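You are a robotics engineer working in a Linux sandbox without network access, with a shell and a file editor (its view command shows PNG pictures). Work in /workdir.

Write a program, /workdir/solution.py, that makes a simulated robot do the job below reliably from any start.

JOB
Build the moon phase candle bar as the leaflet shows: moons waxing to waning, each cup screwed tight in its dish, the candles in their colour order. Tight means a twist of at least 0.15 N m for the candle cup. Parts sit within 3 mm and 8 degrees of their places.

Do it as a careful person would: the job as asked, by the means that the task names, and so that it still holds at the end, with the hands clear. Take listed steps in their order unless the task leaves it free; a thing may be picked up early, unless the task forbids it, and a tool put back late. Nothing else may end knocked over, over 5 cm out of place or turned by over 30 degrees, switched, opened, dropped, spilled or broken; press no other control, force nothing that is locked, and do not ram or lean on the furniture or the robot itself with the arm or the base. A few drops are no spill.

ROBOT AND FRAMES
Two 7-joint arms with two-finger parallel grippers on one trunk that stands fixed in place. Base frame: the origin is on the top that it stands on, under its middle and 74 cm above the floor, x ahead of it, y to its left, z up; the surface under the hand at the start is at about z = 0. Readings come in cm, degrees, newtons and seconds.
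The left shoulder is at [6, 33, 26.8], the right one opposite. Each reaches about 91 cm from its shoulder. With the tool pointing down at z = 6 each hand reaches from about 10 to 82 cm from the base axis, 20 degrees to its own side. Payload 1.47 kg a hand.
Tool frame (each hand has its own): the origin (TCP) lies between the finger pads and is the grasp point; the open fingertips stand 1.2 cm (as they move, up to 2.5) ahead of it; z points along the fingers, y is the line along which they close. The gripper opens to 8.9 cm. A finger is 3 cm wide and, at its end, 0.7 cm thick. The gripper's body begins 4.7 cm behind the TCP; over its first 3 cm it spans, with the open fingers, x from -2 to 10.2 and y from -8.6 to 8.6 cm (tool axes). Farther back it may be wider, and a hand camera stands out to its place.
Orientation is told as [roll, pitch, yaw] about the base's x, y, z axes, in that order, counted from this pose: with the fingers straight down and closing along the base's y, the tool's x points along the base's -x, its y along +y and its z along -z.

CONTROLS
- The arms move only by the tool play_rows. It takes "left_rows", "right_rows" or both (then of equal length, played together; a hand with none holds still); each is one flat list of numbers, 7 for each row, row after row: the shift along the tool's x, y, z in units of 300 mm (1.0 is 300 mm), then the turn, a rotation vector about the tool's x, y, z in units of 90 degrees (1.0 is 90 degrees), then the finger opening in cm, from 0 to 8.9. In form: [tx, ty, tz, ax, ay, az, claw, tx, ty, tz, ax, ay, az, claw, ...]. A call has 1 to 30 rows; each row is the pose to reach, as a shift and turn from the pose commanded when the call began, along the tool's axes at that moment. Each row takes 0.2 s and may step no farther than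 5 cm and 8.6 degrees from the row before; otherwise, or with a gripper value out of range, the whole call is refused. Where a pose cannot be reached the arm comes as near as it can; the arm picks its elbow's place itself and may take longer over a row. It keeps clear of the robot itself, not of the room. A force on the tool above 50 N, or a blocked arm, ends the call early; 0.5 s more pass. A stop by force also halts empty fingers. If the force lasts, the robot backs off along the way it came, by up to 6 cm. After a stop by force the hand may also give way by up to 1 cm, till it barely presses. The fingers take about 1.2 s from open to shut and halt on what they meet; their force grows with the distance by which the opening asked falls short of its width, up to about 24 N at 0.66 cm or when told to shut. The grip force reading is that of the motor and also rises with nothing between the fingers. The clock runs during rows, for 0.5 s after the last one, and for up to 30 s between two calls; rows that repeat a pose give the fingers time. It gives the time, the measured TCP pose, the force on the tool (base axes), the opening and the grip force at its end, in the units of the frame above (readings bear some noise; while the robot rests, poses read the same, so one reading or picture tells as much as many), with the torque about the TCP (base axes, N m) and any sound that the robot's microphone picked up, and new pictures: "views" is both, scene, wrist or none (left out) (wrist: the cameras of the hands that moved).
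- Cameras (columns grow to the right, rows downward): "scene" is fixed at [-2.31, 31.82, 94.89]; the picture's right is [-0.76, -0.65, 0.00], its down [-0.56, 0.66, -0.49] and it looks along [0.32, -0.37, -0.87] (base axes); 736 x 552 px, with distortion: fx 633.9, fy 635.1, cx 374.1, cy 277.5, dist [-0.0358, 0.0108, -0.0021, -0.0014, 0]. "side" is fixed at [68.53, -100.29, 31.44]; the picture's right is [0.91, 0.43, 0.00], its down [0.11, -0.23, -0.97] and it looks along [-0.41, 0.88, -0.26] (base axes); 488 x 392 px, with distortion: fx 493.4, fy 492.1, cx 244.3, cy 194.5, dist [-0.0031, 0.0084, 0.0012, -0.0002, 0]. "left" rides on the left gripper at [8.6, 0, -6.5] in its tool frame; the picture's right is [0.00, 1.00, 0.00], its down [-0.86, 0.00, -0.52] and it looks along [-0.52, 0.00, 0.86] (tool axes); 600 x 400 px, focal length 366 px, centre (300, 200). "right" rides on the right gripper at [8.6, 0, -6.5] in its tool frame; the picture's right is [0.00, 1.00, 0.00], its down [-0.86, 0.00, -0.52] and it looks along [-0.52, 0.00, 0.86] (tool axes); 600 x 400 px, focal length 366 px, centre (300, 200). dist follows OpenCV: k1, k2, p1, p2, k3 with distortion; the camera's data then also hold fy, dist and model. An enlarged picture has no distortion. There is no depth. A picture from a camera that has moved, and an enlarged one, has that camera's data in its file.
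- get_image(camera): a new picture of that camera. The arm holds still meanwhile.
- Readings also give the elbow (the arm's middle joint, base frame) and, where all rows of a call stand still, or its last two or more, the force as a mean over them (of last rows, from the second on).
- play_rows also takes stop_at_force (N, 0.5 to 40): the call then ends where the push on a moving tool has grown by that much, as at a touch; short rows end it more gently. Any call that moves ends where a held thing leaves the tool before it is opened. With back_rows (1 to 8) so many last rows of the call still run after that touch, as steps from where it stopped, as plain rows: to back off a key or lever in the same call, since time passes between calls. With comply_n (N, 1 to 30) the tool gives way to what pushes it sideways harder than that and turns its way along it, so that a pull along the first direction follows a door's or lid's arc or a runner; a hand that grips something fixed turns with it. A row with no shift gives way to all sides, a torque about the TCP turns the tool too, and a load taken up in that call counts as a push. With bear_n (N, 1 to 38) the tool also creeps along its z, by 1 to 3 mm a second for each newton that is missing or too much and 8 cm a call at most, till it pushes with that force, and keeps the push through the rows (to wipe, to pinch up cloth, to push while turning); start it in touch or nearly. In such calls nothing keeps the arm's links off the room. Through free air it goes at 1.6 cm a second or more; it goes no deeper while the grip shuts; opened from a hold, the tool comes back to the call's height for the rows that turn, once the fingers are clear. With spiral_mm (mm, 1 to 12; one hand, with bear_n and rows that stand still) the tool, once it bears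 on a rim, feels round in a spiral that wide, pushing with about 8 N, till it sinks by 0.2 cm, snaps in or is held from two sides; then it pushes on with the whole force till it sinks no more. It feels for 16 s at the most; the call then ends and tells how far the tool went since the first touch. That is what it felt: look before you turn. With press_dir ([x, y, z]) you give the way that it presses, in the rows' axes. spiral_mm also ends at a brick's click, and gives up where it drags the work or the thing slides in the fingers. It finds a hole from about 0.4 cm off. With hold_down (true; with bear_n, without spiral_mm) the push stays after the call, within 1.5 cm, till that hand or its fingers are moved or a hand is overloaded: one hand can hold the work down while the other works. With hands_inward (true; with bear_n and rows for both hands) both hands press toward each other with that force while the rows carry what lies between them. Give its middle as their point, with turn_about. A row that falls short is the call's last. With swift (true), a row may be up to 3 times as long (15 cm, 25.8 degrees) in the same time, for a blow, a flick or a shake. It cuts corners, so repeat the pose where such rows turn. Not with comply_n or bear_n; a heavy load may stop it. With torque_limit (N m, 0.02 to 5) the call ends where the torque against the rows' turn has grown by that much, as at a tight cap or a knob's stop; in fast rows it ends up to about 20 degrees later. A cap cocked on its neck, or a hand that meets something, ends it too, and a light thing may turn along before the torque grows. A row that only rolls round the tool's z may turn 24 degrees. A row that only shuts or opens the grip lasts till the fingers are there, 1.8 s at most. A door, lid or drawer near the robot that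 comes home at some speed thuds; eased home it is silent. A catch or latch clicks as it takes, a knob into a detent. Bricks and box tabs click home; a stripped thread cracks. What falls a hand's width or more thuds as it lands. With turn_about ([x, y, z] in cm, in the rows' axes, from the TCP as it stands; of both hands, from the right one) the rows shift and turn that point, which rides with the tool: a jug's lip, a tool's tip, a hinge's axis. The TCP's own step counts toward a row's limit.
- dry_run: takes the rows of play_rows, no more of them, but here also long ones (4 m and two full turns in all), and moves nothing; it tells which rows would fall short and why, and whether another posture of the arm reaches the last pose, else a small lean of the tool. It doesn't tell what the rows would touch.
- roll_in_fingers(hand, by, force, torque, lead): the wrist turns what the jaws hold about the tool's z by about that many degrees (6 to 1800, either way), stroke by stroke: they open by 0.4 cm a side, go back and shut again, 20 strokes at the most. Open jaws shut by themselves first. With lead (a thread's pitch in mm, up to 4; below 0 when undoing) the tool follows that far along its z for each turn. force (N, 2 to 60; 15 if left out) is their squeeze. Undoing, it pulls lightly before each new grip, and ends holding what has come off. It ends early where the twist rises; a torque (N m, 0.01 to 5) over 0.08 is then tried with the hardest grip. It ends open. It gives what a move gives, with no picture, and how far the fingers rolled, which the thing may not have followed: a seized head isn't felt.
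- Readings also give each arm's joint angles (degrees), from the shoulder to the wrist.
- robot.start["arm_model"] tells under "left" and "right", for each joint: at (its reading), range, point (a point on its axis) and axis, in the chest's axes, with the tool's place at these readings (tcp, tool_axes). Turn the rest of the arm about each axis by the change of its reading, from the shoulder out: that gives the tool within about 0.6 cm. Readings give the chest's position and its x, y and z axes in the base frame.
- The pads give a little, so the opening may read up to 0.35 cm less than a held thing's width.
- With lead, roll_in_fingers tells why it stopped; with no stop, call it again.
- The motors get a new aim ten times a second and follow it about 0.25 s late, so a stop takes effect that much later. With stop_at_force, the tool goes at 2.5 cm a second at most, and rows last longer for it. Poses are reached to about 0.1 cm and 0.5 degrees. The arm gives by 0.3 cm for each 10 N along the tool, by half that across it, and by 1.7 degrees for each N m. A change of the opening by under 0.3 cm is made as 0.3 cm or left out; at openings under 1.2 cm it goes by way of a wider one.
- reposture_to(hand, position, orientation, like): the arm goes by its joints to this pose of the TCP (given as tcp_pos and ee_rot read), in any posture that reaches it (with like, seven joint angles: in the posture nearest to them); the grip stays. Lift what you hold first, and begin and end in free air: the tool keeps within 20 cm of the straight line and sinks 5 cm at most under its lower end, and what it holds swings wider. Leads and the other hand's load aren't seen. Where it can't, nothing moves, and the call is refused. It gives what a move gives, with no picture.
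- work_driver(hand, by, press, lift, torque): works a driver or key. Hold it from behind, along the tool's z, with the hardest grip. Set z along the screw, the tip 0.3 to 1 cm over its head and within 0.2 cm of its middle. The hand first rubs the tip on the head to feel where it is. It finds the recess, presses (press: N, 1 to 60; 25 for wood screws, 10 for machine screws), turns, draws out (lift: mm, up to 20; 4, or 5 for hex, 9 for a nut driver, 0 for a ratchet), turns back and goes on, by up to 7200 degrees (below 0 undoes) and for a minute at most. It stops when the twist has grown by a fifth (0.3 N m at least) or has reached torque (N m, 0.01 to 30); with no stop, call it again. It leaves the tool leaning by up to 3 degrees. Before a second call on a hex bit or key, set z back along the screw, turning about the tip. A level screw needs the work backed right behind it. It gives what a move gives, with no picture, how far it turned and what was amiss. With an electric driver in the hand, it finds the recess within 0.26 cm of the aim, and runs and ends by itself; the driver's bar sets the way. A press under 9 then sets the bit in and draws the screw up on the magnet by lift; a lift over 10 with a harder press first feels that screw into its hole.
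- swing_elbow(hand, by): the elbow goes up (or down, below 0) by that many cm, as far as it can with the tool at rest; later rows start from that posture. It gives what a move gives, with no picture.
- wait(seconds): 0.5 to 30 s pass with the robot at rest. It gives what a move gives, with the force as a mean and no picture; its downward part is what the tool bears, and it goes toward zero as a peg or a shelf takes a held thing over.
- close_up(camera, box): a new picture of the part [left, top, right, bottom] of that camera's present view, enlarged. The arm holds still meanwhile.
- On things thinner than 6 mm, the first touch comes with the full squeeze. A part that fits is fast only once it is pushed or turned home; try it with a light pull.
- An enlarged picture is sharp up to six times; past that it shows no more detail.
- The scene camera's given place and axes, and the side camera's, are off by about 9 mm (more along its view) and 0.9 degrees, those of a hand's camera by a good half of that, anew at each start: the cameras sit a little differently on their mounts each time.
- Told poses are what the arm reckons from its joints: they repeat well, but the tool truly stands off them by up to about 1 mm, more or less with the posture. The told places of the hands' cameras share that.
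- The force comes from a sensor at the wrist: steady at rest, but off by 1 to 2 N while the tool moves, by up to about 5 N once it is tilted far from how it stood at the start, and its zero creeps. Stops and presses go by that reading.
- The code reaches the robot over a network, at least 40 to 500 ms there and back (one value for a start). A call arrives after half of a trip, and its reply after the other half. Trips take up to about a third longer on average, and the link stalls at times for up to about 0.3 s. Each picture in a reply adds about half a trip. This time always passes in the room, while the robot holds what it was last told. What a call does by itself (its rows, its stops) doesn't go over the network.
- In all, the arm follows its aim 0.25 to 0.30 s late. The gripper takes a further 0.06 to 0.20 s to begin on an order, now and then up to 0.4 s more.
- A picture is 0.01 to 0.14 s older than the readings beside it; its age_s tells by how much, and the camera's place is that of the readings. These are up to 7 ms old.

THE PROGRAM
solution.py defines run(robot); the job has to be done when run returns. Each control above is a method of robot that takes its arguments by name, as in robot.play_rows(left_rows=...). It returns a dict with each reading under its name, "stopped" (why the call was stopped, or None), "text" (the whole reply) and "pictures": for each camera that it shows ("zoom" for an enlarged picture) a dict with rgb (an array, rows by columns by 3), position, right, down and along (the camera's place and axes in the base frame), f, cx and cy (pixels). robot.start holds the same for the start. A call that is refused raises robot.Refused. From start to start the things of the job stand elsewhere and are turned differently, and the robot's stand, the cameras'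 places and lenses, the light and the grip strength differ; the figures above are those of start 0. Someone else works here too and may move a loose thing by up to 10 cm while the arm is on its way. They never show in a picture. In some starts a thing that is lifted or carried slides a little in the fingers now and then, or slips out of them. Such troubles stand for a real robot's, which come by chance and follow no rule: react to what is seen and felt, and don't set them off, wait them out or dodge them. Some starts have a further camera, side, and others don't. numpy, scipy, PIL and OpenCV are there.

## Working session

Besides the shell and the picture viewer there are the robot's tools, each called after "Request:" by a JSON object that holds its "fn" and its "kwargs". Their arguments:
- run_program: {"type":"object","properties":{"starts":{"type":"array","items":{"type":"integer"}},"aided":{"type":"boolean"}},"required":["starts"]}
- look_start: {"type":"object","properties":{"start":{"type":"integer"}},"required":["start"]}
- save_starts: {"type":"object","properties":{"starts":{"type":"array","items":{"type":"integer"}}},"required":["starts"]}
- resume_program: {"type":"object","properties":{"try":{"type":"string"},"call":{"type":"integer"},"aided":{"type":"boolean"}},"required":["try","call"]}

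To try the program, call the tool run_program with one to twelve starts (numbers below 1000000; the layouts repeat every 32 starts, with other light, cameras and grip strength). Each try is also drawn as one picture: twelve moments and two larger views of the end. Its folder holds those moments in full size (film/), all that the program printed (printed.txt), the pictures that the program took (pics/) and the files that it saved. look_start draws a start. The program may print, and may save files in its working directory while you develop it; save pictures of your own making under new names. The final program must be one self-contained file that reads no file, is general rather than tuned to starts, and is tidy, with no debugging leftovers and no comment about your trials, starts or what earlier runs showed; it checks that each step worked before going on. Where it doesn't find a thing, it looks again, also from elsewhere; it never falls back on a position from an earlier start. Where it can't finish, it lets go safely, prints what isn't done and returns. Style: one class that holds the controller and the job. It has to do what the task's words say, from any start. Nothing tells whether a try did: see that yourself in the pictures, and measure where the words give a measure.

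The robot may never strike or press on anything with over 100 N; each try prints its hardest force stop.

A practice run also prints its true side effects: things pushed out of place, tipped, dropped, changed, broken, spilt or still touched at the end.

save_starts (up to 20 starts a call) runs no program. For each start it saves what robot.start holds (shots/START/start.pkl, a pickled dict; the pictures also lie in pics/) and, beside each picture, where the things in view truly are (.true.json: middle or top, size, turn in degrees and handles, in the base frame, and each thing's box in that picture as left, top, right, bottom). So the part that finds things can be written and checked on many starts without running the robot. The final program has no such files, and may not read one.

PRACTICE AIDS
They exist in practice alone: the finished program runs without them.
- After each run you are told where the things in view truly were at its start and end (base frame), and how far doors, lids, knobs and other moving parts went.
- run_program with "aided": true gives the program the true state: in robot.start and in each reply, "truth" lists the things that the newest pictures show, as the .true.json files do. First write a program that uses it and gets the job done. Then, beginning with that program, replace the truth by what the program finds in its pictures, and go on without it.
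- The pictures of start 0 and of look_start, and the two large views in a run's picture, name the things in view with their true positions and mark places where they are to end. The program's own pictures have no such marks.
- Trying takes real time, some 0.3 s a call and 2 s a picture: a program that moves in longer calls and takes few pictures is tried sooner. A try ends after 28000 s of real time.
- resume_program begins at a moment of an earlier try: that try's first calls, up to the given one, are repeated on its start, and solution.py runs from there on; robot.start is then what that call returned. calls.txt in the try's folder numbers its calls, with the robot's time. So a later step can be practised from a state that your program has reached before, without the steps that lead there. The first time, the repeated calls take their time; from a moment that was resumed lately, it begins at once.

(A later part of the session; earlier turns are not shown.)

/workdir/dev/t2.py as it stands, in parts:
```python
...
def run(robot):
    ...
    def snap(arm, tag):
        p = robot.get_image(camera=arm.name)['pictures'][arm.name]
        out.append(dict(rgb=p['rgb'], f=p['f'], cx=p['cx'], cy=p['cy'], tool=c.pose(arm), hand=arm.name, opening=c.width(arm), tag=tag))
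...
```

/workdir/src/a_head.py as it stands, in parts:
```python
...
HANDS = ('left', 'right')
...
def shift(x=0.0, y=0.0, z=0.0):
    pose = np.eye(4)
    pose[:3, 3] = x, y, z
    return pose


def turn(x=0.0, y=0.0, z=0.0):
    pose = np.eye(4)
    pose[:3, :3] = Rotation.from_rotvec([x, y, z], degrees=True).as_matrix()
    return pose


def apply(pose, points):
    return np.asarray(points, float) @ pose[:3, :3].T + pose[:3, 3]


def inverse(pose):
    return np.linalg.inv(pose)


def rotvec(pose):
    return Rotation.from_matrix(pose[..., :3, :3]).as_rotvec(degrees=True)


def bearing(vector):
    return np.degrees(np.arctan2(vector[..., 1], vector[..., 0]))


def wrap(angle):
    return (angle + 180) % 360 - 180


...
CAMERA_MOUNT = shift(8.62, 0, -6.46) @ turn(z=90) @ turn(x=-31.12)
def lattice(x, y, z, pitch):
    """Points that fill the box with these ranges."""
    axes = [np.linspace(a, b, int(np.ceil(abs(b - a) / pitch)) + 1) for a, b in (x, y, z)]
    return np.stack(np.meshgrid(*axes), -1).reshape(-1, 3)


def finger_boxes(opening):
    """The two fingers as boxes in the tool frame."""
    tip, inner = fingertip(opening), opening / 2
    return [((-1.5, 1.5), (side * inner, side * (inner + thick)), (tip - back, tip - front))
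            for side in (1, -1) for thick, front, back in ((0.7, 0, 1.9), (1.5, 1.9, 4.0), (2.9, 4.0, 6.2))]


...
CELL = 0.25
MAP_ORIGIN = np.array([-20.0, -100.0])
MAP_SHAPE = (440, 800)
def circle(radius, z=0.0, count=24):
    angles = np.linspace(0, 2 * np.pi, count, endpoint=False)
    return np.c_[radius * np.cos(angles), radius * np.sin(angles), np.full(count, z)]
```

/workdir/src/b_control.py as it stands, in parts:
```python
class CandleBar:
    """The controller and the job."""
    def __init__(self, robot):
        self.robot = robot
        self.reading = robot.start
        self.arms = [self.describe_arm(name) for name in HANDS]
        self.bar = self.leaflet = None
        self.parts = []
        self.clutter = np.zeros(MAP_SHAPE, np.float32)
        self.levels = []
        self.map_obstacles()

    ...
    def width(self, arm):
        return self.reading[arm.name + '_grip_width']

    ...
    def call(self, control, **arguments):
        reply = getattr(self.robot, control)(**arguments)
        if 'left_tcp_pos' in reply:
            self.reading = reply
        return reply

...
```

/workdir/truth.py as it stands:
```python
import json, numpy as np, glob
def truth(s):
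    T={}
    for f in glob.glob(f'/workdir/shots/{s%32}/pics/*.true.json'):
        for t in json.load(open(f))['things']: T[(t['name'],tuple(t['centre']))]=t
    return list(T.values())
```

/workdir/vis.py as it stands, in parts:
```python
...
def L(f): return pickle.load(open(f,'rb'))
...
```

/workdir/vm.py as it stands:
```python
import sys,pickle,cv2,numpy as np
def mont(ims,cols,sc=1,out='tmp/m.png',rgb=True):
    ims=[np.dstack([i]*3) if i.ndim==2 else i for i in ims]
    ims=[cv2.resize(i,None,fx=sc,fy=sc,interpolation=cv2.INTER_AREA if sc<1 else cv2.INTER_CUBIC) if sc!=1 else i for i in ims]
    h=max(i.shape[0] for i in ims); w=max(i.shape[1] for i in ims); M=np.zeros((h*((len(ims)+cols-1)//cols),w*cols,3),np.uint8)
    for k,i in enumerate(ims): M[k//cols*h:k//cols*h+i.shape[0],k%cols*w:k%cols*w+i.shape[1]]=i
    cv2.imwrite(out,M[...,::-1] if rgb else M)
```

View /workdir/tmp/m.png

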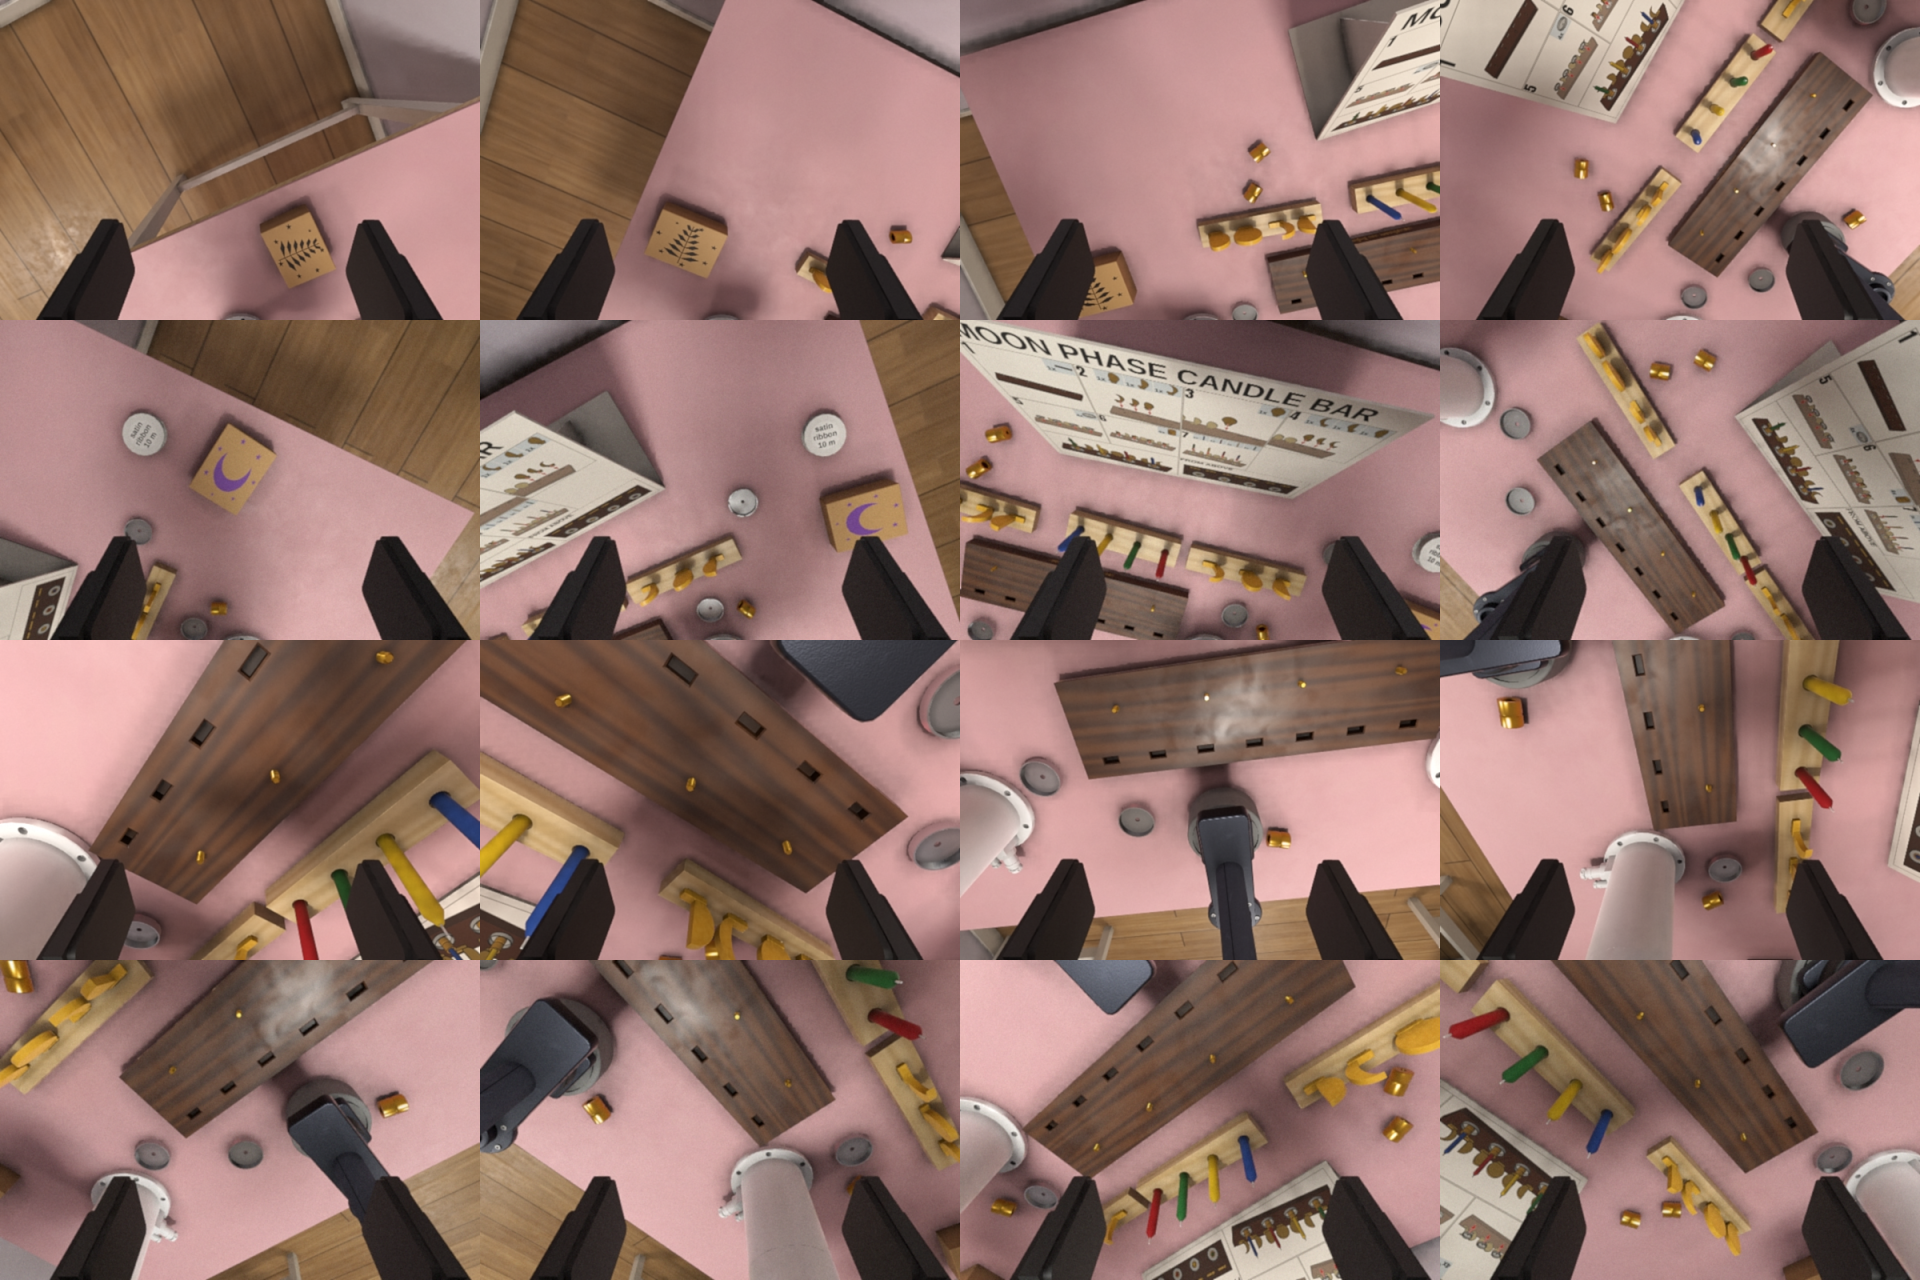

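```bash
cd /workdir; cat > tmp/col.py <<'EOF'
exec(open('src/a_head.py').read())
import pickle,sys; sys.path.insert(0,'.')
from truth import truth
from vm import mont
np.set_printoptions(precision=2,suppress=True,linewidth=200)
ims=[]
for s in (0,1,2,3,4,11,13,16):
    V=pickle.load(open(f'runs/015_start{s}/views.pkl','rb'))
    for h in HANDS:
        W=[v for v in V if v['hand']==h]
        Ls=np.concatenate([np.log(cv2.GaussianBlur(v['rgb'].astype(np.float32),(0,0),1)+4)[:270:2,::2].reshape(-1,3) for v in W])
        a,b=Ls[:,0]-Ls[:,1],Ls[:,2]-Ls[:,1]
        H,ea,eb=np.histogram2d(a,b,[np.arange(-1,1.5,.01),np.arange(-2.2,1,.01)])
        G=cv2.GaussianBlur(H,(0,0),2); G[:, :200]=0; G[:110]=0; i,j=np.unravel_index(G.argmax(),G.shape)
        m=(abs(a-ea[i])<.08)&(abs(b-eb[j])<.08)
        print(s,h,'%.2f %.2f'%(ea[i],eb[j]),'sd %.3f %.3f'%(a[m].std(),b[m].std()),np.exp(np.percentile(Ls[m,1],[5,50,95])).round())
        if h=='left' and s in (0,2,4,13):
            im=np.uint8(np.clip(np.log1p(H)*28,0,255)); im=np.dstack([im]*3); im=cv2.resize(im,None,fx=2.5,fy=2.5,interpolation=cv2.INTER_NEAREST)
            for da in np.arange(-1,1.1,.2):
                for db in np.arange(-2,1.1,.2): cv2.circle(im,(int((j+db*100)*2.5),int((i+da*100)*2.5)),2,(255,0,0),-1)
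            ims.append(im)
mont(ims,2)
EOF
python tmp/col.py
```

```text
0 left 0.23 0.03 sd 0.030 0.013 [ 86. 161. 208.]
0 right 0.22 -0.00 sd 0.026 0.012 [ 89. 163. 204.]
1 left 0.19 0.04 sd 0.026 0.014 [ 76. 137. 168.]
1 right 0.22 0.01 sd 0.028 0.015 [ 89. 157. 192.]
2 left 0.23 0.02 sd 0.026 0.010 [ 83. 145. 181.]
2 right 0.22 -0.00 sd 0.024 0.013 [ 87. 161. 185.]
3 left 0.26 -0.02 sd 0.027 0.014 [ 87. 152. 191.]
3 right 0.24 -0.01 sd 0.027 0.015 [ 74. 139. 175.]
4 left 0.25 0.01 sd 0.026 0.012 [ 82. 149. 184.]
4 right 0.21 0.04 sd 0.030 0.013 [ 68. 141. 181.]
11 left 0.26 -0.01 sd 0.028 0.014 [ 74. 149. 178.]
11 right 0.26 -0.02 sd 0.025 0.013 [ 87. 152. 181.]
13 left 0.20 0.03 sd 0.022 0.010 [ 97. 151. 185.]
13 right 0.23 0.01 sd 0.026 0.011 [ 65. 130. 160.]
16 left 0.26 -0.04 sd 0.025 0.011 [ 82. 144. 175.]
16 right 0.14 0.04 sd 0.026 0.013 [ 80. 155. 193.]
```

View /workdir/tmp/m.png

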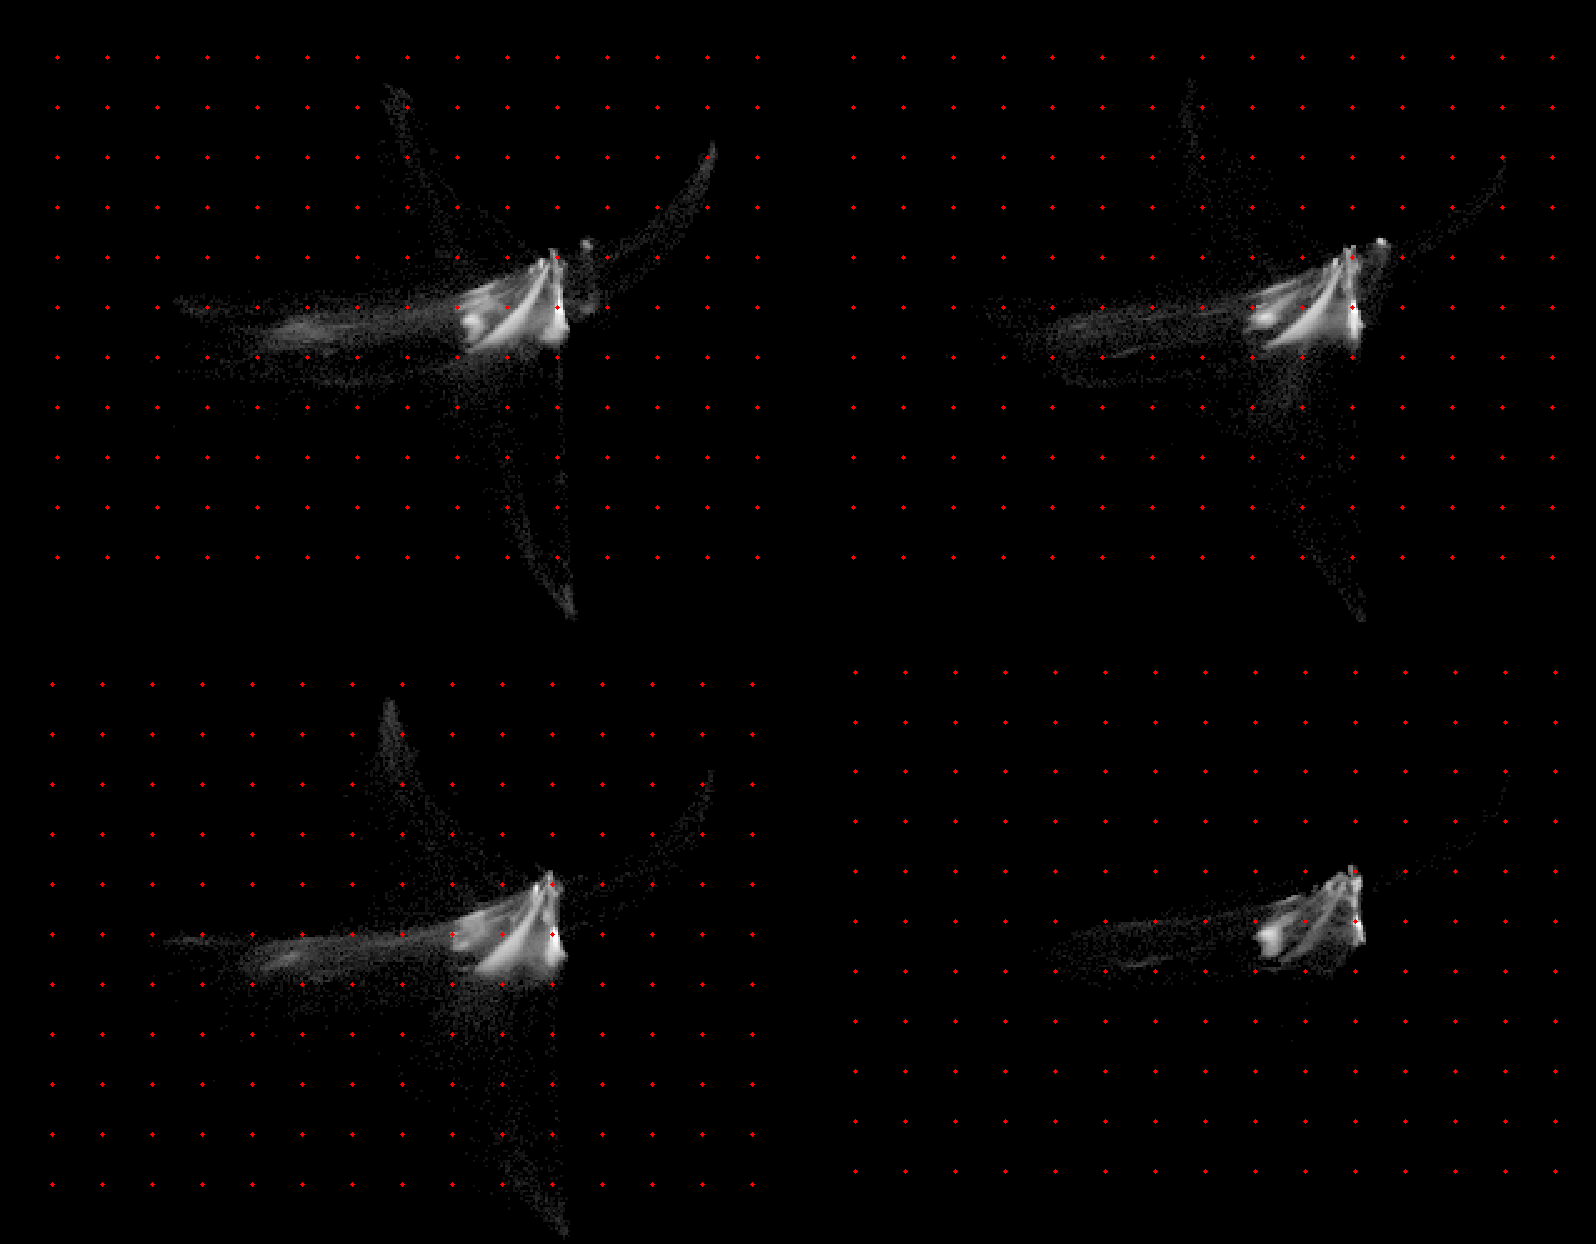

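```bash
cd /workdir; python -c "
from vm import *
from vis import *
ims=[L('runs/004_start0/f1.pkl')['rgb'][:,100:500],L('runs/004_start0/f0.pkl')['rgb'][:,100:500]]
for f,(x,y) in [('011_start0/a3',(245,70)),('011_start0/a3',(455,70)),('013_start0/a0',(222,55)),('013_start0/a0',(190,170)),('008_start0/a5',(315,170)),('008_start0/a5',(435,133))]:
    im=L('runs/'+f+'.pkl')['rgb']; ims.append(cv2.resize(im[y-50:y+50,x-50:x+50],(400,400),interpolation=cv2.INTER_CUBIC))
mont([np.uint8(255*(i/255)**.6) for i in ims],4)"
```

```text
(no output)
```

View /workdir/tmp/m.png

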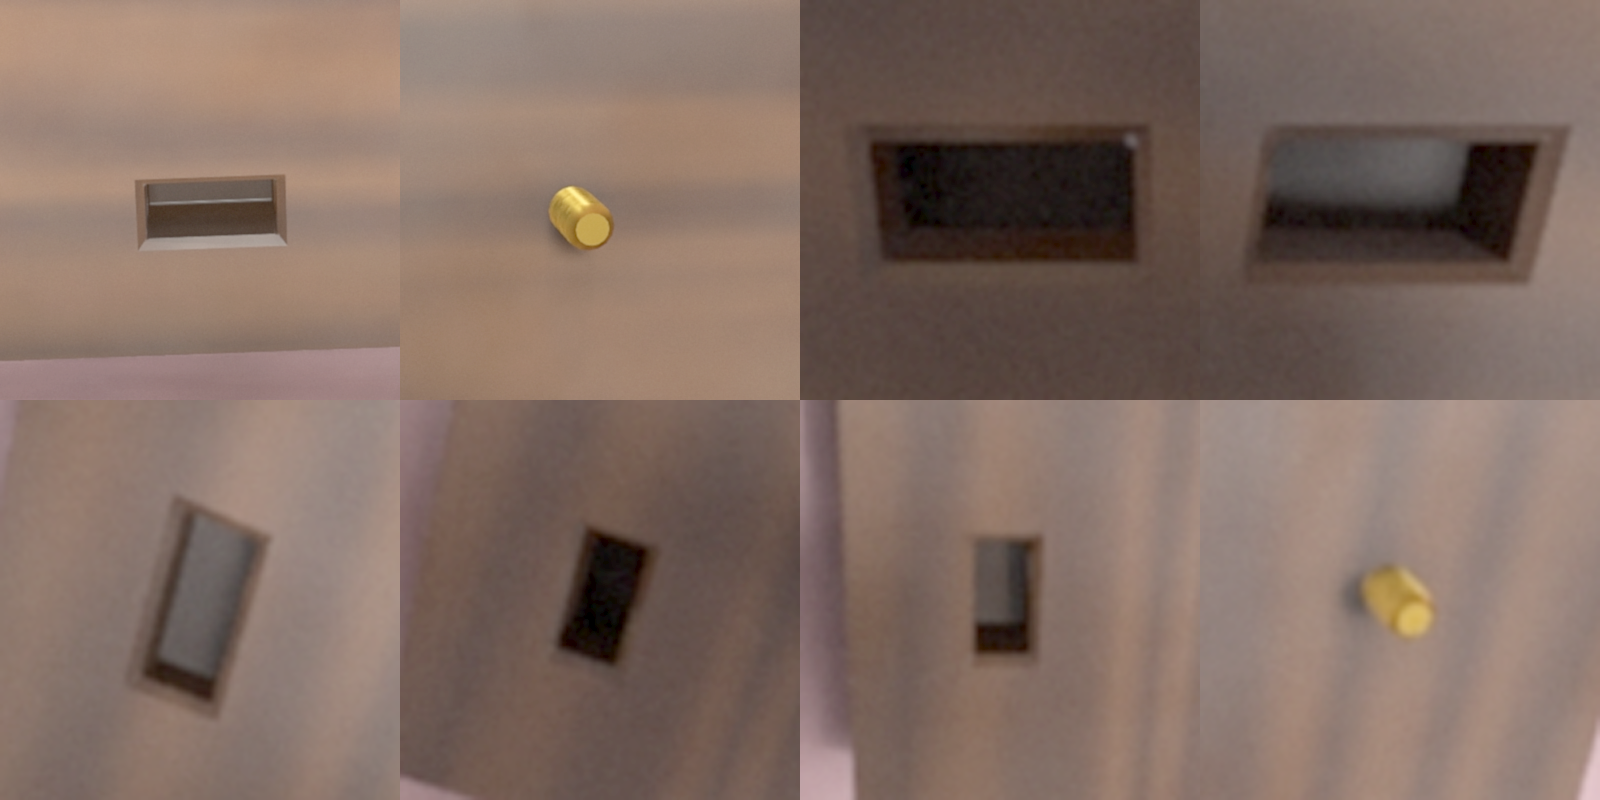

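```bash
cd /workdir; cat >> src/a_head.py <<'EOF'


def ramp(values, zero, one):
    return np.clip((values - zero) / (one - zero), 0, 1)


def block(length, width, low, high):
    return lattice((-length / 2, length / 2), (-width / 2, width / 2), (low, high), 1000)


def cylinder(radius, low, high):
    return np.vstack([circle(radius, low), circle(radius, high)])


def moon_shape(terminator):
    """A foot and a disc, in slices. The origin is under the foot; the round side faces +x."""
    angles = np.radians(np.linspace(-90, 90, 13))
    rims = [[[x, y, 2.8 + 2.5 * np.sin(angle)] for x in 2.5 * np.cos(angle) * np.array([1, terminator])
             for y in (-0.4, 0.4)] for angle in angles]
    return [block(2.8, 1.0, 0, 0.65)] + [np.array(a + b) for a, b in zip(rims, rims[1:])]


BAR_TOP = 2.2
RACK_TOP = 2.0
SLOTS = [shift(5.8 * (i - 3), 3.4, BAR_TOP) for i in range(7)]
STUDS = [shift(10 * (i - 1.5), -2.6, BAR_TOP) for i in range(4)]
MOONS = {'crescent': moon_shape(0.4), 'half': moon_shape(0.0), 'gibbous': moon_shape(-0.48), 'full': moon_shape(-1.0)}
DISH = [circle(2.6, 1.1, 48)]
CUP = [cylinder(1.2, -1.55, 1.55)]
CANDLE = [np.vstack([cylinder(0.65, 0, 9.2), circle(0.2, 10)])]
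SLOT_HOLE = block(1.85, 0.75, -0.14, -0.14)
STUD = cylinder(0.28, 0.05, 1.12)
EOF
cat > src/c_vision.py <<'EOF'

    # ------------------------------------------------------------------ pictures

    def look(self, arm):
        picture = self.call('get_image', camera=arm.name)['pictures'][arm.name]
        return self.make_view(arm, picture, self.pose(arm), self.width(arm))

    def make_view(self, arm, picture, tool, opening):
        return SimpleNamespace(arm=arm, tool=tool, opening=opening, rgb=picture['rgb'], f=picture['f'],
                               centre=np.array([picture['cx'], picture['cy']]) - 0.5, cache={})

    @staticmethod
    def camera(view):
        return view.tool @ view.arm.mount

    def project(self, view, points, camera=None):
        seen = apply(inverse(self.camera(view) if camera is None else camera), points)
        return view.f * seen[..., :2] / np.maximum(seen[..., 2:], 0.01) + view.centre

    def locate(self, view, pixel, height):
        """Where the ray through a pixel meets that height."""
        camera = self.camera(view)
        ray = camera[:3, :3] @ [*(pixel - view.centre), view.f]
        return camera[:3, 3] + ray * (height - camera[2, 3]) / ray[2]

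    @staticmethod
    def chroma(view):
        """Red and blue against green, as logarithms."""
        logs = np.log(cv2.GaussianBlur(view.rgb.astype(np.float32), (0, 0), 0.8) + 4)
        return logs[..., 0] - logs[..., 1], logs[..., 2] - logs[..., 1]

    def learn_table_colour(self, arm, views):
        red, blue = np.concatenate([np.array(self.chroma(view))[:, :260] for view in views], 1)
        counts, reds, blues = np.histogram2d(red.ravel(), blue.ravel(), [np.arange(0.08, 0.5, 0.01), np.arange(-0.18, 0.2, 0.01)])
        i, j = np.unravel_index(cv2.GaussianBlur(counts, (0, 0), 2).argmax(), counts.shape)
        arm.table_colour = np.float32([reds[i], blues[j]])

    def feature(self, view, name):
        """How much each pixel looks like that, from 0 to 1; colours are taken relative to the table's."""
        if name not in view.cache:
            red, blue = np.array(self.chroma(view)) - view.arm.table_colour[:, None, None]
            light = cv2.GaussianBlur(view.rgb.astype(np.float32).mean(2), (0, 0), 0.6) / 255
            makers = {
                'table': lambda: ramp(red, -0.14, -0.08) * ramp(red, 0.32, 0.24) * ramp(abs(blue), 0.14, 0.07),
                'grey': lambda: ramp(red, -0.04, -0.18) * ramp(red, -0.45, -0.35) * ramp(abs(blue), 0.25, 0.15),
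                'wood': lambda: ramp(light, 0.55, 0.4) * ramp(blue, -0.02, -0.1) * ramp(blue, -0.6, -0.45),
                'gold': lambda: ramp(blue, -0.4, -0.8) * ramp(red, -0.35, -0.2) * ramp(red, 0.7, 0.5),
                'brass': lambda: ramp(blue, -0.15, -0.55) * ramp(red, -0.35, -0.2),
                'yellow': lambda: ramp(blue, -0.55, -1.1) * ramp(red, -0.35, -0.2) * ramp(red, 0.3, 0.15),
                'green': lambda: ramp(red, -0.2, -0.5) * ramp(blue, 0.1, -0.1),
                'red': lambda: ramp(red, 0.3, 0.8),
                'blue': lambda: ramp(blue, 0.08, 0.35),
                'dark': lambda: 1 - 2 * light,
                'light': lambda: 2 * light}
            view.cache[name] = makers[name]().astype(np.float32)
        return view.cache[name]

    def render(self, view, pose, shape, size=None, corner=(0, 0)):
        """The silhouette of a shape, which is a list of convex pieces."""
        mask = np.zeros(view.rgb.shape[:2] if size is None else size, np.uint8)
        for piece in shape:
            pixels = np.clip(self.project(view, apply(pose, piece)) - corner, -4000, 4000)
            cv2.fillConvexPoly(mask, cv2.convexHull(np.int32(np.rint(16 * pixels))), 1, cv2.LINE_8, 4)
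        return mask

    def visible(self, view):
        """The pixels that the fingers do not cover."""
        if view.cache.get('mount') is not view.arm.mount:
            fingers = self.render(view, view.tool, [lattice(*box, 1000) for box in finger_boxes(view.opening)])
            slack = 41 if view.arm.mount is CAMERA_MOUNT else 9
            view.cache.update(mount=view.arm.mount, visible=1 - cv2.dilate(fingers, np.ones((slack, slack))).astype(np.float32))
        return view.cache['visible']

    @staticmethod
    def sample(image, pixels):
        pixels = np.float32(np.clip(pixels, -100, 2000))
        return cv2.remap(image, pixels[..., 0], pixels[..., 1], cv2.INTER_LINEAR, borderValue=0)

    def mosaic(self, views, name, height):
        """A feature on the map's cells at that height, as the mean over the views, and how many views saw each cell."""
        rows, columns = np.indices(MAP_SHAPE)
        points = np.dstack([MAP_ORIGIN[0] + CELL * rows, MAP_ORIGIN[1] + CELL * columns, np.full(MAP_SHAPE, height)])
        total, count = np.zeros(MAP_SHAPE, np.float32), np.zeros(MAP_SHAPE, np.float32)
        for view in views:
            pixels = self.project(view, points)
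            seen = self.sample(self.visible(view), pixels)
            total += seen * self.sample(self.feature(view, name), pixels)
            count += seen
        return total / np.maximum(count, 0.5), count

    # ------------------------------------------------------------------ fitting shapes

    def edge_marks(self, view, pose, piece, name, reach):
        """Points on a convex piece's outline, the pixels where the picture shows them, and the outline's normals."""
        corners = self.project(view, apply(pose, piece))
        order = cv2.convexHull(np.float32(corners), returnPoints=False)[:, 0]
        starts, ends = piece[order], piece[np.roll(order, -1)]
        ways = corners[np.roll(order, -1)] - corners[order]
        lengths = np.linalg.norm(ways, axis=1) + 1e-9
        travelled = np.r_[0, np.cumsum(np.minimum(lengths, 3000))]
        spots = np.arange(1.5, travelled[-1], max(3, travelled[-1] / 200))
        side = np.searchsorted(travelled, spots) - 1
        share = (spots - travelled[side]) / np.diff(travelled)[side]
        points = starts[side] + share[:, None] * (ends - starts)[side]
        normals = (ways[:, ::-1] * [1, -1] / lengths[:, None])[side]
        pixels = self.project(view, apply(pose, points))
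        steps = np.arange(-reach - 1, reach + 1.01, 0.5)
        across = pixels[:, None] + steps[:, None] * normals[:, None]
        if not len(points):
            return points, pixels, normals, np.zeros(0, bool)
        profile = self.sample(self.feature(view, name), across)
        drop = profile[:, :-4] - profile[:, 4:]
        peak = drop[:, 1:-1].argmax(1) + 1
        before, top, after = (drop[np.arange(len(peak)), peak + i] for i in (-1, 0, 1))
        offset = steps[peak + 2] + 0.25 * np.clip((before - after) / (before - 2 * top + after - 1e-6), -2, 2)
        shown = (self.sample(self.visible(view), across).min(1) > 0.9) & (apply(pose, points)[:, 2] > 0.03)
        sharp = (top > (0.06 if name in ('dark', 'light') else 0.15)) & (top >= before) & (top >= after)
        return points[shown], (pixels + offset[:, None] * normals)[shown], normals[shown], sharp[shown]

    def align(self, views, pose, pieces, reaches, slack=(1, 1, 0, 0, 0, 10), calibrate=False):
        """Fits a pose to the edges of (piece, feature) pairs; gives it and the share of the edges that agree.

        slack bounds the shifts and turns along the pose's axes. With calibrate, the camera's mount is fitted too.
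        """
        arm = views[0].arm
        slack = np.r_[slack, np.full(6, 2.0 * calibrate)]
        free = np.flatnonzero(slack)
        start, mount, state = pose, arm.mount, np.zeros(len(free))

        def changed(values):
            change = np.zeros(12)
            change[free] = values
            return start @ shift(*change[:3]) @ turn(*change[3:6]), mount @ shift(*change[6:9]) @ turn(*change[9:])

        def misfits(values, marks):
            moved, mounted = changed(values)
            return np.concatenate([((self.project(view, apply(moved, points), view.tool @ mounted if calibrate else None)
                                     - pixels) * normals).sum(1) for view, (points, pixels, normals) in zip(views, marks)])

        for reach in reaches:
            found = [[np.concatenate(column) for column in
                      zip(*[self.edge_marks(view, pose, piece, name, reach) for piece, name in pieces])] for view in views]
            marks = [[column[each[3]] for column in each[:3]] for each in found]
            state = least_squares(lambda values: np.r_[misfits(values, marks), values / slack[free]], state,
                                  loss='cauchy' if reach < 4 else 'soft_l1', f_scale=0.25 * reach, max_nfev=8).x
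            pose = changed(state)[0]
            if calibrate:
                arm.mount = changed(state)[1]
        return pose, (abs(misfits(state, marks)) < 1.2).sum() / max(30, sum(len(each[3]) for each in found))

    def match(self, view, pose, shape, name, radius):
        """Slides a shape over the picture, up to that far; gives the best contrast (0 to 1) and the pose there."""
        points = apply(pose, np.vstack(shape))
        middle, pixels = points.mean(0), self.project(view, points)
        scale = view.f / np.linalg.norm(middle - self.camera(view)[:3, 3])
        rim, reach = max(2, round(0.35 * scale)), round(radius * scale)
        corner = np.floor(pixels.min(0)).astype(int) - rim - 2
        size = np.ceil(pixels.max(0)).astype(int) + rim + 3 - corner
        if size.max() > 700 or abs(corner).max() > 900:
            return 0.0, pose
        inside = self.render(view, pose, shape, size[::-1], corner)
        outside = cv2.dilate(inside, cv2.getStructuringElement(cv2.MORPH_ELLIPSE, (2 * rim + 1,) * 2)) - inside
        window = np.float32([[1, 0, reach - corner[0]], [0, 1, reach - corner[1]]])
        seen, image = (cv2.warpAffine(each, window, tuple(int(n) for n in size + 2 * reach), flags=cv2.INTER_NEAREST)
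                       for each in (self.visible(view), self.feature(view, name)))
        within, beside = (cv2.matchTemplate(image * seen, mask, cv2.TM_CCORR)
                          / np.maximum(cv2.matchTemplate(seen, mask, cv2.TM_CCORR), least * mask.sum() + 1)
                          for mask, least in ((np.float32(inside), 0.6), (np.float32(outside), 0.3)))
        _, score, _, best = cv2.minMaxLoc(within - beside)
        moved = self.locate(view, self.project(view, middle) + best - reach, middle[2])
        return score, shift(*(moved - middle)) @ pose

    # ------------------------------------------------------------------ the bar and the cameras

    def bar_pieces(self):
        pieces = [(block(42, 12, 0, BAR_TOP), 'dark')]
        pieces += [(apply(slot, SLOT_HOLE), 'dark') for i, slot in enumerate(SLOTS) if ('moon', i) not in self.done]
        pieces += [(apply(stud, STUD), 'gold') for i, stud in enumerate(STUDS) if ('cup', i) not in self.done]
        return pieces + [(apply(stud, DISH[0]), 'light') for i, stud in enumerate(STUDS) if ('dish', i) in self.done]

    def spot_bar(self, views):
        """The bar's rough pose, possibly turned end for end: a dark oblong with the table round it."""
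        wood, table = (self.mosaic(views, name, BAR_TOP)[0][::2, ::2] for name in ('wood', 'table'))
        offsets = np.dstack([*(np.indices((101, 101)) - 50) * 2 * CELL, np.zeros((101, 101))])
        best = 0.0, None
        for yaw in range(0, 180, 2):
            x, y, _ = abs(apply(turn(z=-yaw), offsets)).transpose(2, 0, 1)
            inside = np.float32((x < 21) & (y < 6))
            outside = np.float32((x < 23) & (y < 8)) - inside
            contrast = (cv2.filter2D(wood - table, -1, inside / inside.sum())
                        + cv2.filter2D(table - wood, -1, outside / outside.sum())) / 2
            _, score, _, (column, row) = cv2.minMaxLoc(contrast)
            if score > best[0]:
                best = score, shift(*MAP_ORIGIN + 2 * CELL * np.array([row, column])) @ turn(z=yaw)
        return best

    def orient_bar(self, views, pose):
        """Of the two ways round, the one that puts the slots on the dark spots."""
        def darkness(candidate):
            spots = apply(candidate, [slot[:3, 3] for slot in SLOTS])[None]
            total = 0.0
            for view in views:
                pixels = self.project(view, spots)
                light = self.feature(view, 'light')
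                hollow = cv2.morphologyEx(light, cv2.MORPH_BLACKHAT, np.ones((25, 25)))
                total += (self.sample(cv2.dilate(hollow, np.ones((9, 9))), pixels) * self.sample(self.visible(view), pixels)).sum()
            return total

        return max(pose, pose @ turn(z=180), key=darkness)

    def calibrate(self, views, pose):
        """Fits the mount of the camera that took these views, and the bar's pose with it."""
        pose, _ = self.align(views, pose, self.bar_pieces()[:1], (30, 18, 10, 6), (3, 3, 0, 0, 0, 10), True)
        return self.align(views, self.orient_bar(views, pose), self.bar_pieces(), (6, 4, 3, 2, 2), calibrate=True)
EOF
python - <<'EOF'
s=open('/workdir/src/b_control.py').read()
s=s.replace("        self.parts = []\n","        self.parts = []\n        self.done = {}\n")
open('/workdir/src/b_control.py','w').write(s)
EOF
cat > off.py <<'EOF'
import glob,pickle,sys,time,os
sys.path.insert(0,'/workdir')
src=''.join(open(f).read() for f in sorted(glob.glob('/workdir/src/[a-z]_*.py')))
open('/workdir/tmp/built.py','w').write(src)
exec(compile(src,'/workdir/tmp/built.py','exec'))
from truth import truth
from vm import mont
np.set_printoptions(precision=2,suppress=True,linewidth=200)
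if not hasattr(CandleBar,'solids'): CandleBar.solids=lambda s,w:[]
class Fake:
    Refused=Exception
    def __init__(s,n): s.start=pickle.load(open(f'/workdir/shots/{n%32}/start.pkl','rb'))
def load(run,n):
    c=CandleBar(Fake(n)); V=[]
    for v in pickle.load(open(f'/workdir/runs/{run}_start{n}/views.pkl','rb')):
        w=c.make_view(c.arms[HANDS.index(v['hand'])],v,v['tool'],v['opening']); w.tag=v['tag']; V.append(w)
    for a in c.arms: c.learn_table_colour(a,[v for v in V if v.arm is a and v.tag=='s'])
    return c,V
def yaw(p): return bearing(p[:3,0])
def draw(c,v,pose,pieces,im=None,col=(0,255,0),sc=1):
    im=cv2.resize(v.rgb,None,fx=sc,fy=sc,interpolation=cv2.INTER_CUBIC) if im is None else im
    for p in pieces:
        p=p[0] if isinstance(p,tuple) else p
        uv=np.clip((c.project(v,apply(pose,p))+.5)*sc-.5,-4000,4000)
        cv2.polylines(im,[cv2.convexHull(np.int32(uv*16))],True,col,1,cv2.LINE_AA,4)
    return im
EOF
cat > tmp/o1.py <<'EOF'
exec(open('off.py').read())
res={}
for n in (0,1,2,3,4,11,13,16):
    c,V=load('015',n); t=time.time(); b=[x for x in truth(n) if x['name']=='candle bar'][0]; T=shift(*b['centre'][:2])@turn(z=b['yaw'])@shift(0,.2)
    sc,P=c.spot_bar([v for v in V if v.tag=='s']); print(n,'spot %.2f'%sc,(inverse(T)@P)[:2,3],'%.1f'%wrap(yaw(P)-yaw(T)),'%.1fs'%(time.time()-t))
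    for a in c.arms:
        W=[v for v in V if v.arm is a and v.tag=='c']
        if not W: continue
        t=time.time(); Q,q=c.calibrate(W,P); d=inverse(CAMERA_MOUNT)@a.mount
        single=np.array([(inverse(Q)@c.align([v],Q,c.bar_pieces(),(4,2,2))[0])[:2,3] for v in W])*10
        print('   ',a.name,len(W),'%.2f'%q,(inverse(T)@Q)[:2,3],'%.2f'%wrap(yaw(Q)-yaw(T)),d[:3,3],rotvec(d),'single sd mm',single.std(0),'%.1fs'%(time.time()-t))
        res[n,a.name]=(a.mount,Q)
pickle.dump(res,open('tmp/cal.pkl','wb'))
EOF
python tmp/o1.py
```

```text
0 spot 0.67 [0.52 0.28] -180.0 0.7s
    left 8 0.70 [-0.03  0.07] 0.18 [-0.94  0.25  0.26] [-0.32  0.26 -0.05] single sd mm [0.37 0.17] 0.5s
    right 8 0.72 [ 0.02 -0.03] 0.10 [ 0.21 -0.1  -1.06] [ 0.11 -0.23  0.1 ] single sd mm [0.58 0.15] 0.5s
1 spot 0.74 [-0.29  0.11] -178.0 0.7s
    left 8 0.68 [0.09 0.12] 0.29 [-0.01 -0.28  0.67] [0.34 0.57 1.  ] single sd mm [0.61 0.23] 0.5s
    right 8 0.68 [-0.06 -0.04] 0.72 [-0.21 -0.01  0.28] [ 0.01 -0.11 -0.34] single sd mm [0.25 0.39] 0.5s
2 spot 0.64 [ 0.51 -0.79] 1.0 0.7s
    left 7 0.58 [-0.02  0.06] 0.11 [ 0.34 -0.3   0.24] [ 0.38 -0.26 -0.55] single sd mm [0.13 0.49] 0.4s
    right 8 0.54 [ 0.04 -0.03] -0.10 [-0.33  0.09  0.01] [-0.37 -0.   -0.22] single sd mm [0.37 0.52] 0.5s
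3 spot 0.64 [-0.08 -1.1 ] 1.0 0.7s
    left 7 0.53 [ 0.01 -0.2 ] 2.08 [-0.3   0.05 -0.85] [ 0.27  0.75 -1.78] single sd mm [0.49 0.09] 0.4s
    right 8 0.57 [ 0.03 -0.01] -0.00 [-0.49  0.2  -0.63] [ 0.24 -0.35  0.06] single sd mm [0.2  0.42] 0.4s
4 spot 0.72 [-0.09  0.4 ] -179.0 0.7s
    left 8 0.68 [ 0.05 -0.  ] 0.32 [-0.   -0.02 -0.71] [-0.14  0.05 -0.02] single sd mm [0.56 0.47] 0.4s
    right 7 0.60 [ 0.04 -0.01] 0.33 [-0.21  0.08  0.09] [ 0.05 -0.   -0.1 ] single sd mm [0.86 0.14] 0.4s
11 spot 0.61 [-0.19 -0.13] -179.0 0.7s
    left 8 0.72 [0.02 0.03] -0.30 [-0.23 -0.55  0.47] [ 0.14  0.1  -0.08] single sd mm [0.34 0.3 ] 0.5s
    right 8 0.72 [0.01 0.03] -0.20 [-0.13  0.3  -0.46] [ 0.01 -0.24  0.15] single sd mm [0.24 0.18] 0.4s
13 spot 0.69 [1.11 0.48] 177.0 0.7s
    right 8 0.69 [0.04 0.03] 0.41 [-0.16  0.12 -0.62] [-0.22 -0.49 -0.3 ] single sd mm [0.23 0.26] 0.5s
16 spot 0.60 [ 0.4  -0.39] 179.0 0.7s
    left 8 0.72 [-0.05  0.06] 0.26 [-0.57 -0.12 -0.5 ] [ 0.66 -0.64 -0.01] single sd mm [0.1  0.17] 0.4s
    right 7 0.67 [-0.03  0.  ] 0.26 [0.03 0.3  0.34] [-0.22 -0.44  0.01] single sd mm [0.12 0.19] 0.4s
```

```bash
cd /workdir; sed -i 's/slack = np.r_\[slack, np.full(6, 2.0 \* calibrate)\]/slack = np.r_[slack, np.repeat([0.5, 0.15], 3) * calibrate]/' src/c_vision.py; cat > tmp/o2.py <<'EOF'
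exec(open('off.py').read())
cal=pickle.load(open('tmp/cal.pkl','rb'))
R={}
for n in (0,1,2,3,4,11,13,16):
    c,V=load('015',n)
    for a in c.arms:
        if (n,a.name) not in cal: continue
        a.mount,Q=cal[n,a.name]
        for v in V:
            if v.arm is not a or v.tag!='c': continue
            P=c.align([v],Q,c.bar_pieces(),(3,2))[0]; cam=apply(inverse(P),c.camera(v)[:3,3])
            for k,(piece,name) in enumerate(c.bar_pieces()):
                pts,pix,nor,ok=c.edge_marks(v,P,piece,name,3)
                if not ok.any(): continue
                pts,pix,nor=pts[ok],pix[ok],nor[ok]; uv=c.project(v,apply(P,pts)); r=((pix-uv)*nor).sum(1)
                J=np.stack([((c.project(v,apply(P,pts+.01*e))-uv)*nor).sum(1)/.01 for e in np.eye(3)[:2]],1)
                for p,rr,j in zip(pts,r,J):
                    ax=abs(j).argmax()
                    if abs(j[ax])<2*abs(j[1-ax]): continue
                    facing=(cam[ax]-p[ax])*j[ax]>0
                    R.setdefault((k,ax,int(np.sign(j[ax]))),[]).append((rr/abs(j[ax])*10,facing))
for k in range(12):
    print(k,' | '.join('%s%s near %5.2f far %5.2f'%('xy'[ax],'+-'[s<0],*[np.median([r for r,f in R.get((k,ax,s),[]) if f==F] or [np.nan]) for F in (1,0)]) for ax in (0,1) for s in (1,-1)))
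EOF
python tmp/o2.py
```

```text
0 x+ near   nan far -0.10 | x- near   nan far -0.14 | y+ near  0.36 far  0.04 | y- near -0.28 far -0.04
1 x+ near -0.46 far  0.60 | x- near  1.03 far  0.20 | y+ near  0.39 far  0.37 | y- near  0.66 far  0.80
2 x+ near -0.18 far  0.19 | x- near  0.80 far  0.11 | y+ near  0.76 far  0.43 | y- near  0.54 far  0.77
3 x+ near  0.21 far  0.15 | x- near  0.34 far  0.08 | y+ near  1.18 far  0.50 | y- near  0.53 far  0.60
4 x+ near  0.50 far  0.50 | x- near  0.22 far  0.79 | y+ near  1.33 far  0.56 | y- near  0.45 far  0.77
5 x+ near  0.54 far  0.28 | x- near  0.35 far  0.79 | y+ near  1.24 far  0.43 | y- near  0.51 far  0.97
6 x+ near  0.43 far  0.17 | x- near  0.05 far  0.49 | y+ near  0.78 far  0.42 | y- near  0.47 far  0.90
7 x+ near  0.17 far  0.19 | x- near -0.24 far -0.13 | y+ near  0.40 far  0.52 | y- near  0.39 far  0.54
8 x+ near -0.21 far -0.24 | x- near -0.12 far -0.17 | y+ near  0.04 far  0.10 | y- near  0.15 far  0.10
9 x+ near -0.21 far -0.30 | x- near -0.18 far -0.15 | y+ near  0.06 far  0.35 | y- near  0.50 far  0.10
10 x+ near -0.10 far -0.18 | x- near -0.23 far -0.26 | y+ near -0.23 far  0.01 | y- near  0.05 far -0.09
11 x+ near  0.07 far -0.18 | x- near -0.45 far  0.03 | y+ near -0.08 far -0.06 | y- near  0.08 far -0.03
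```

```bash
cd /workdir; sed -i 's/SLOT_HOLE = .*/SLOT_HOLE = block(1.92, 0.87, -0.08, -0.08)/; s/STUD = cylinder(0.28/STUD = cylinder(0.27/' src/a_head.py; cat > tmp/o3.py <<'EOF'
exec(open('off.py').read())
cal=pickle.load(open('tmp/cal.pkl','rb'))
ims=[]
for n in (0,3,16):
    c,V=load('015',n)
    for a in c.arms:
        if (n,a.name) in cal: a.mount,Q=cal[n,a.name]
    t=time.time()
    tb,cnt=c.mosaic(V,'table',0); print(time.time()-t)
    g=c.mosaic(V,'grey',1.0)[0]; go=c.mosaic(V,'gold',1.2)[0];g2=c.mosaic(V,'gold',2.5)[0]
    f=lambda x:np.uint8(255*np.clip(x,0,1))[::-1,::-1]
    ims+=[np.dstack([f(tb),f(g),f(cnt/8)]),np.dstack([f(go),f(g2),f(g2)])]
mont(ims,2)
EOF
python tmp/o3.py
```

```text
0.4180140495300293
0.3397958278656006
0.34339213371276855
```

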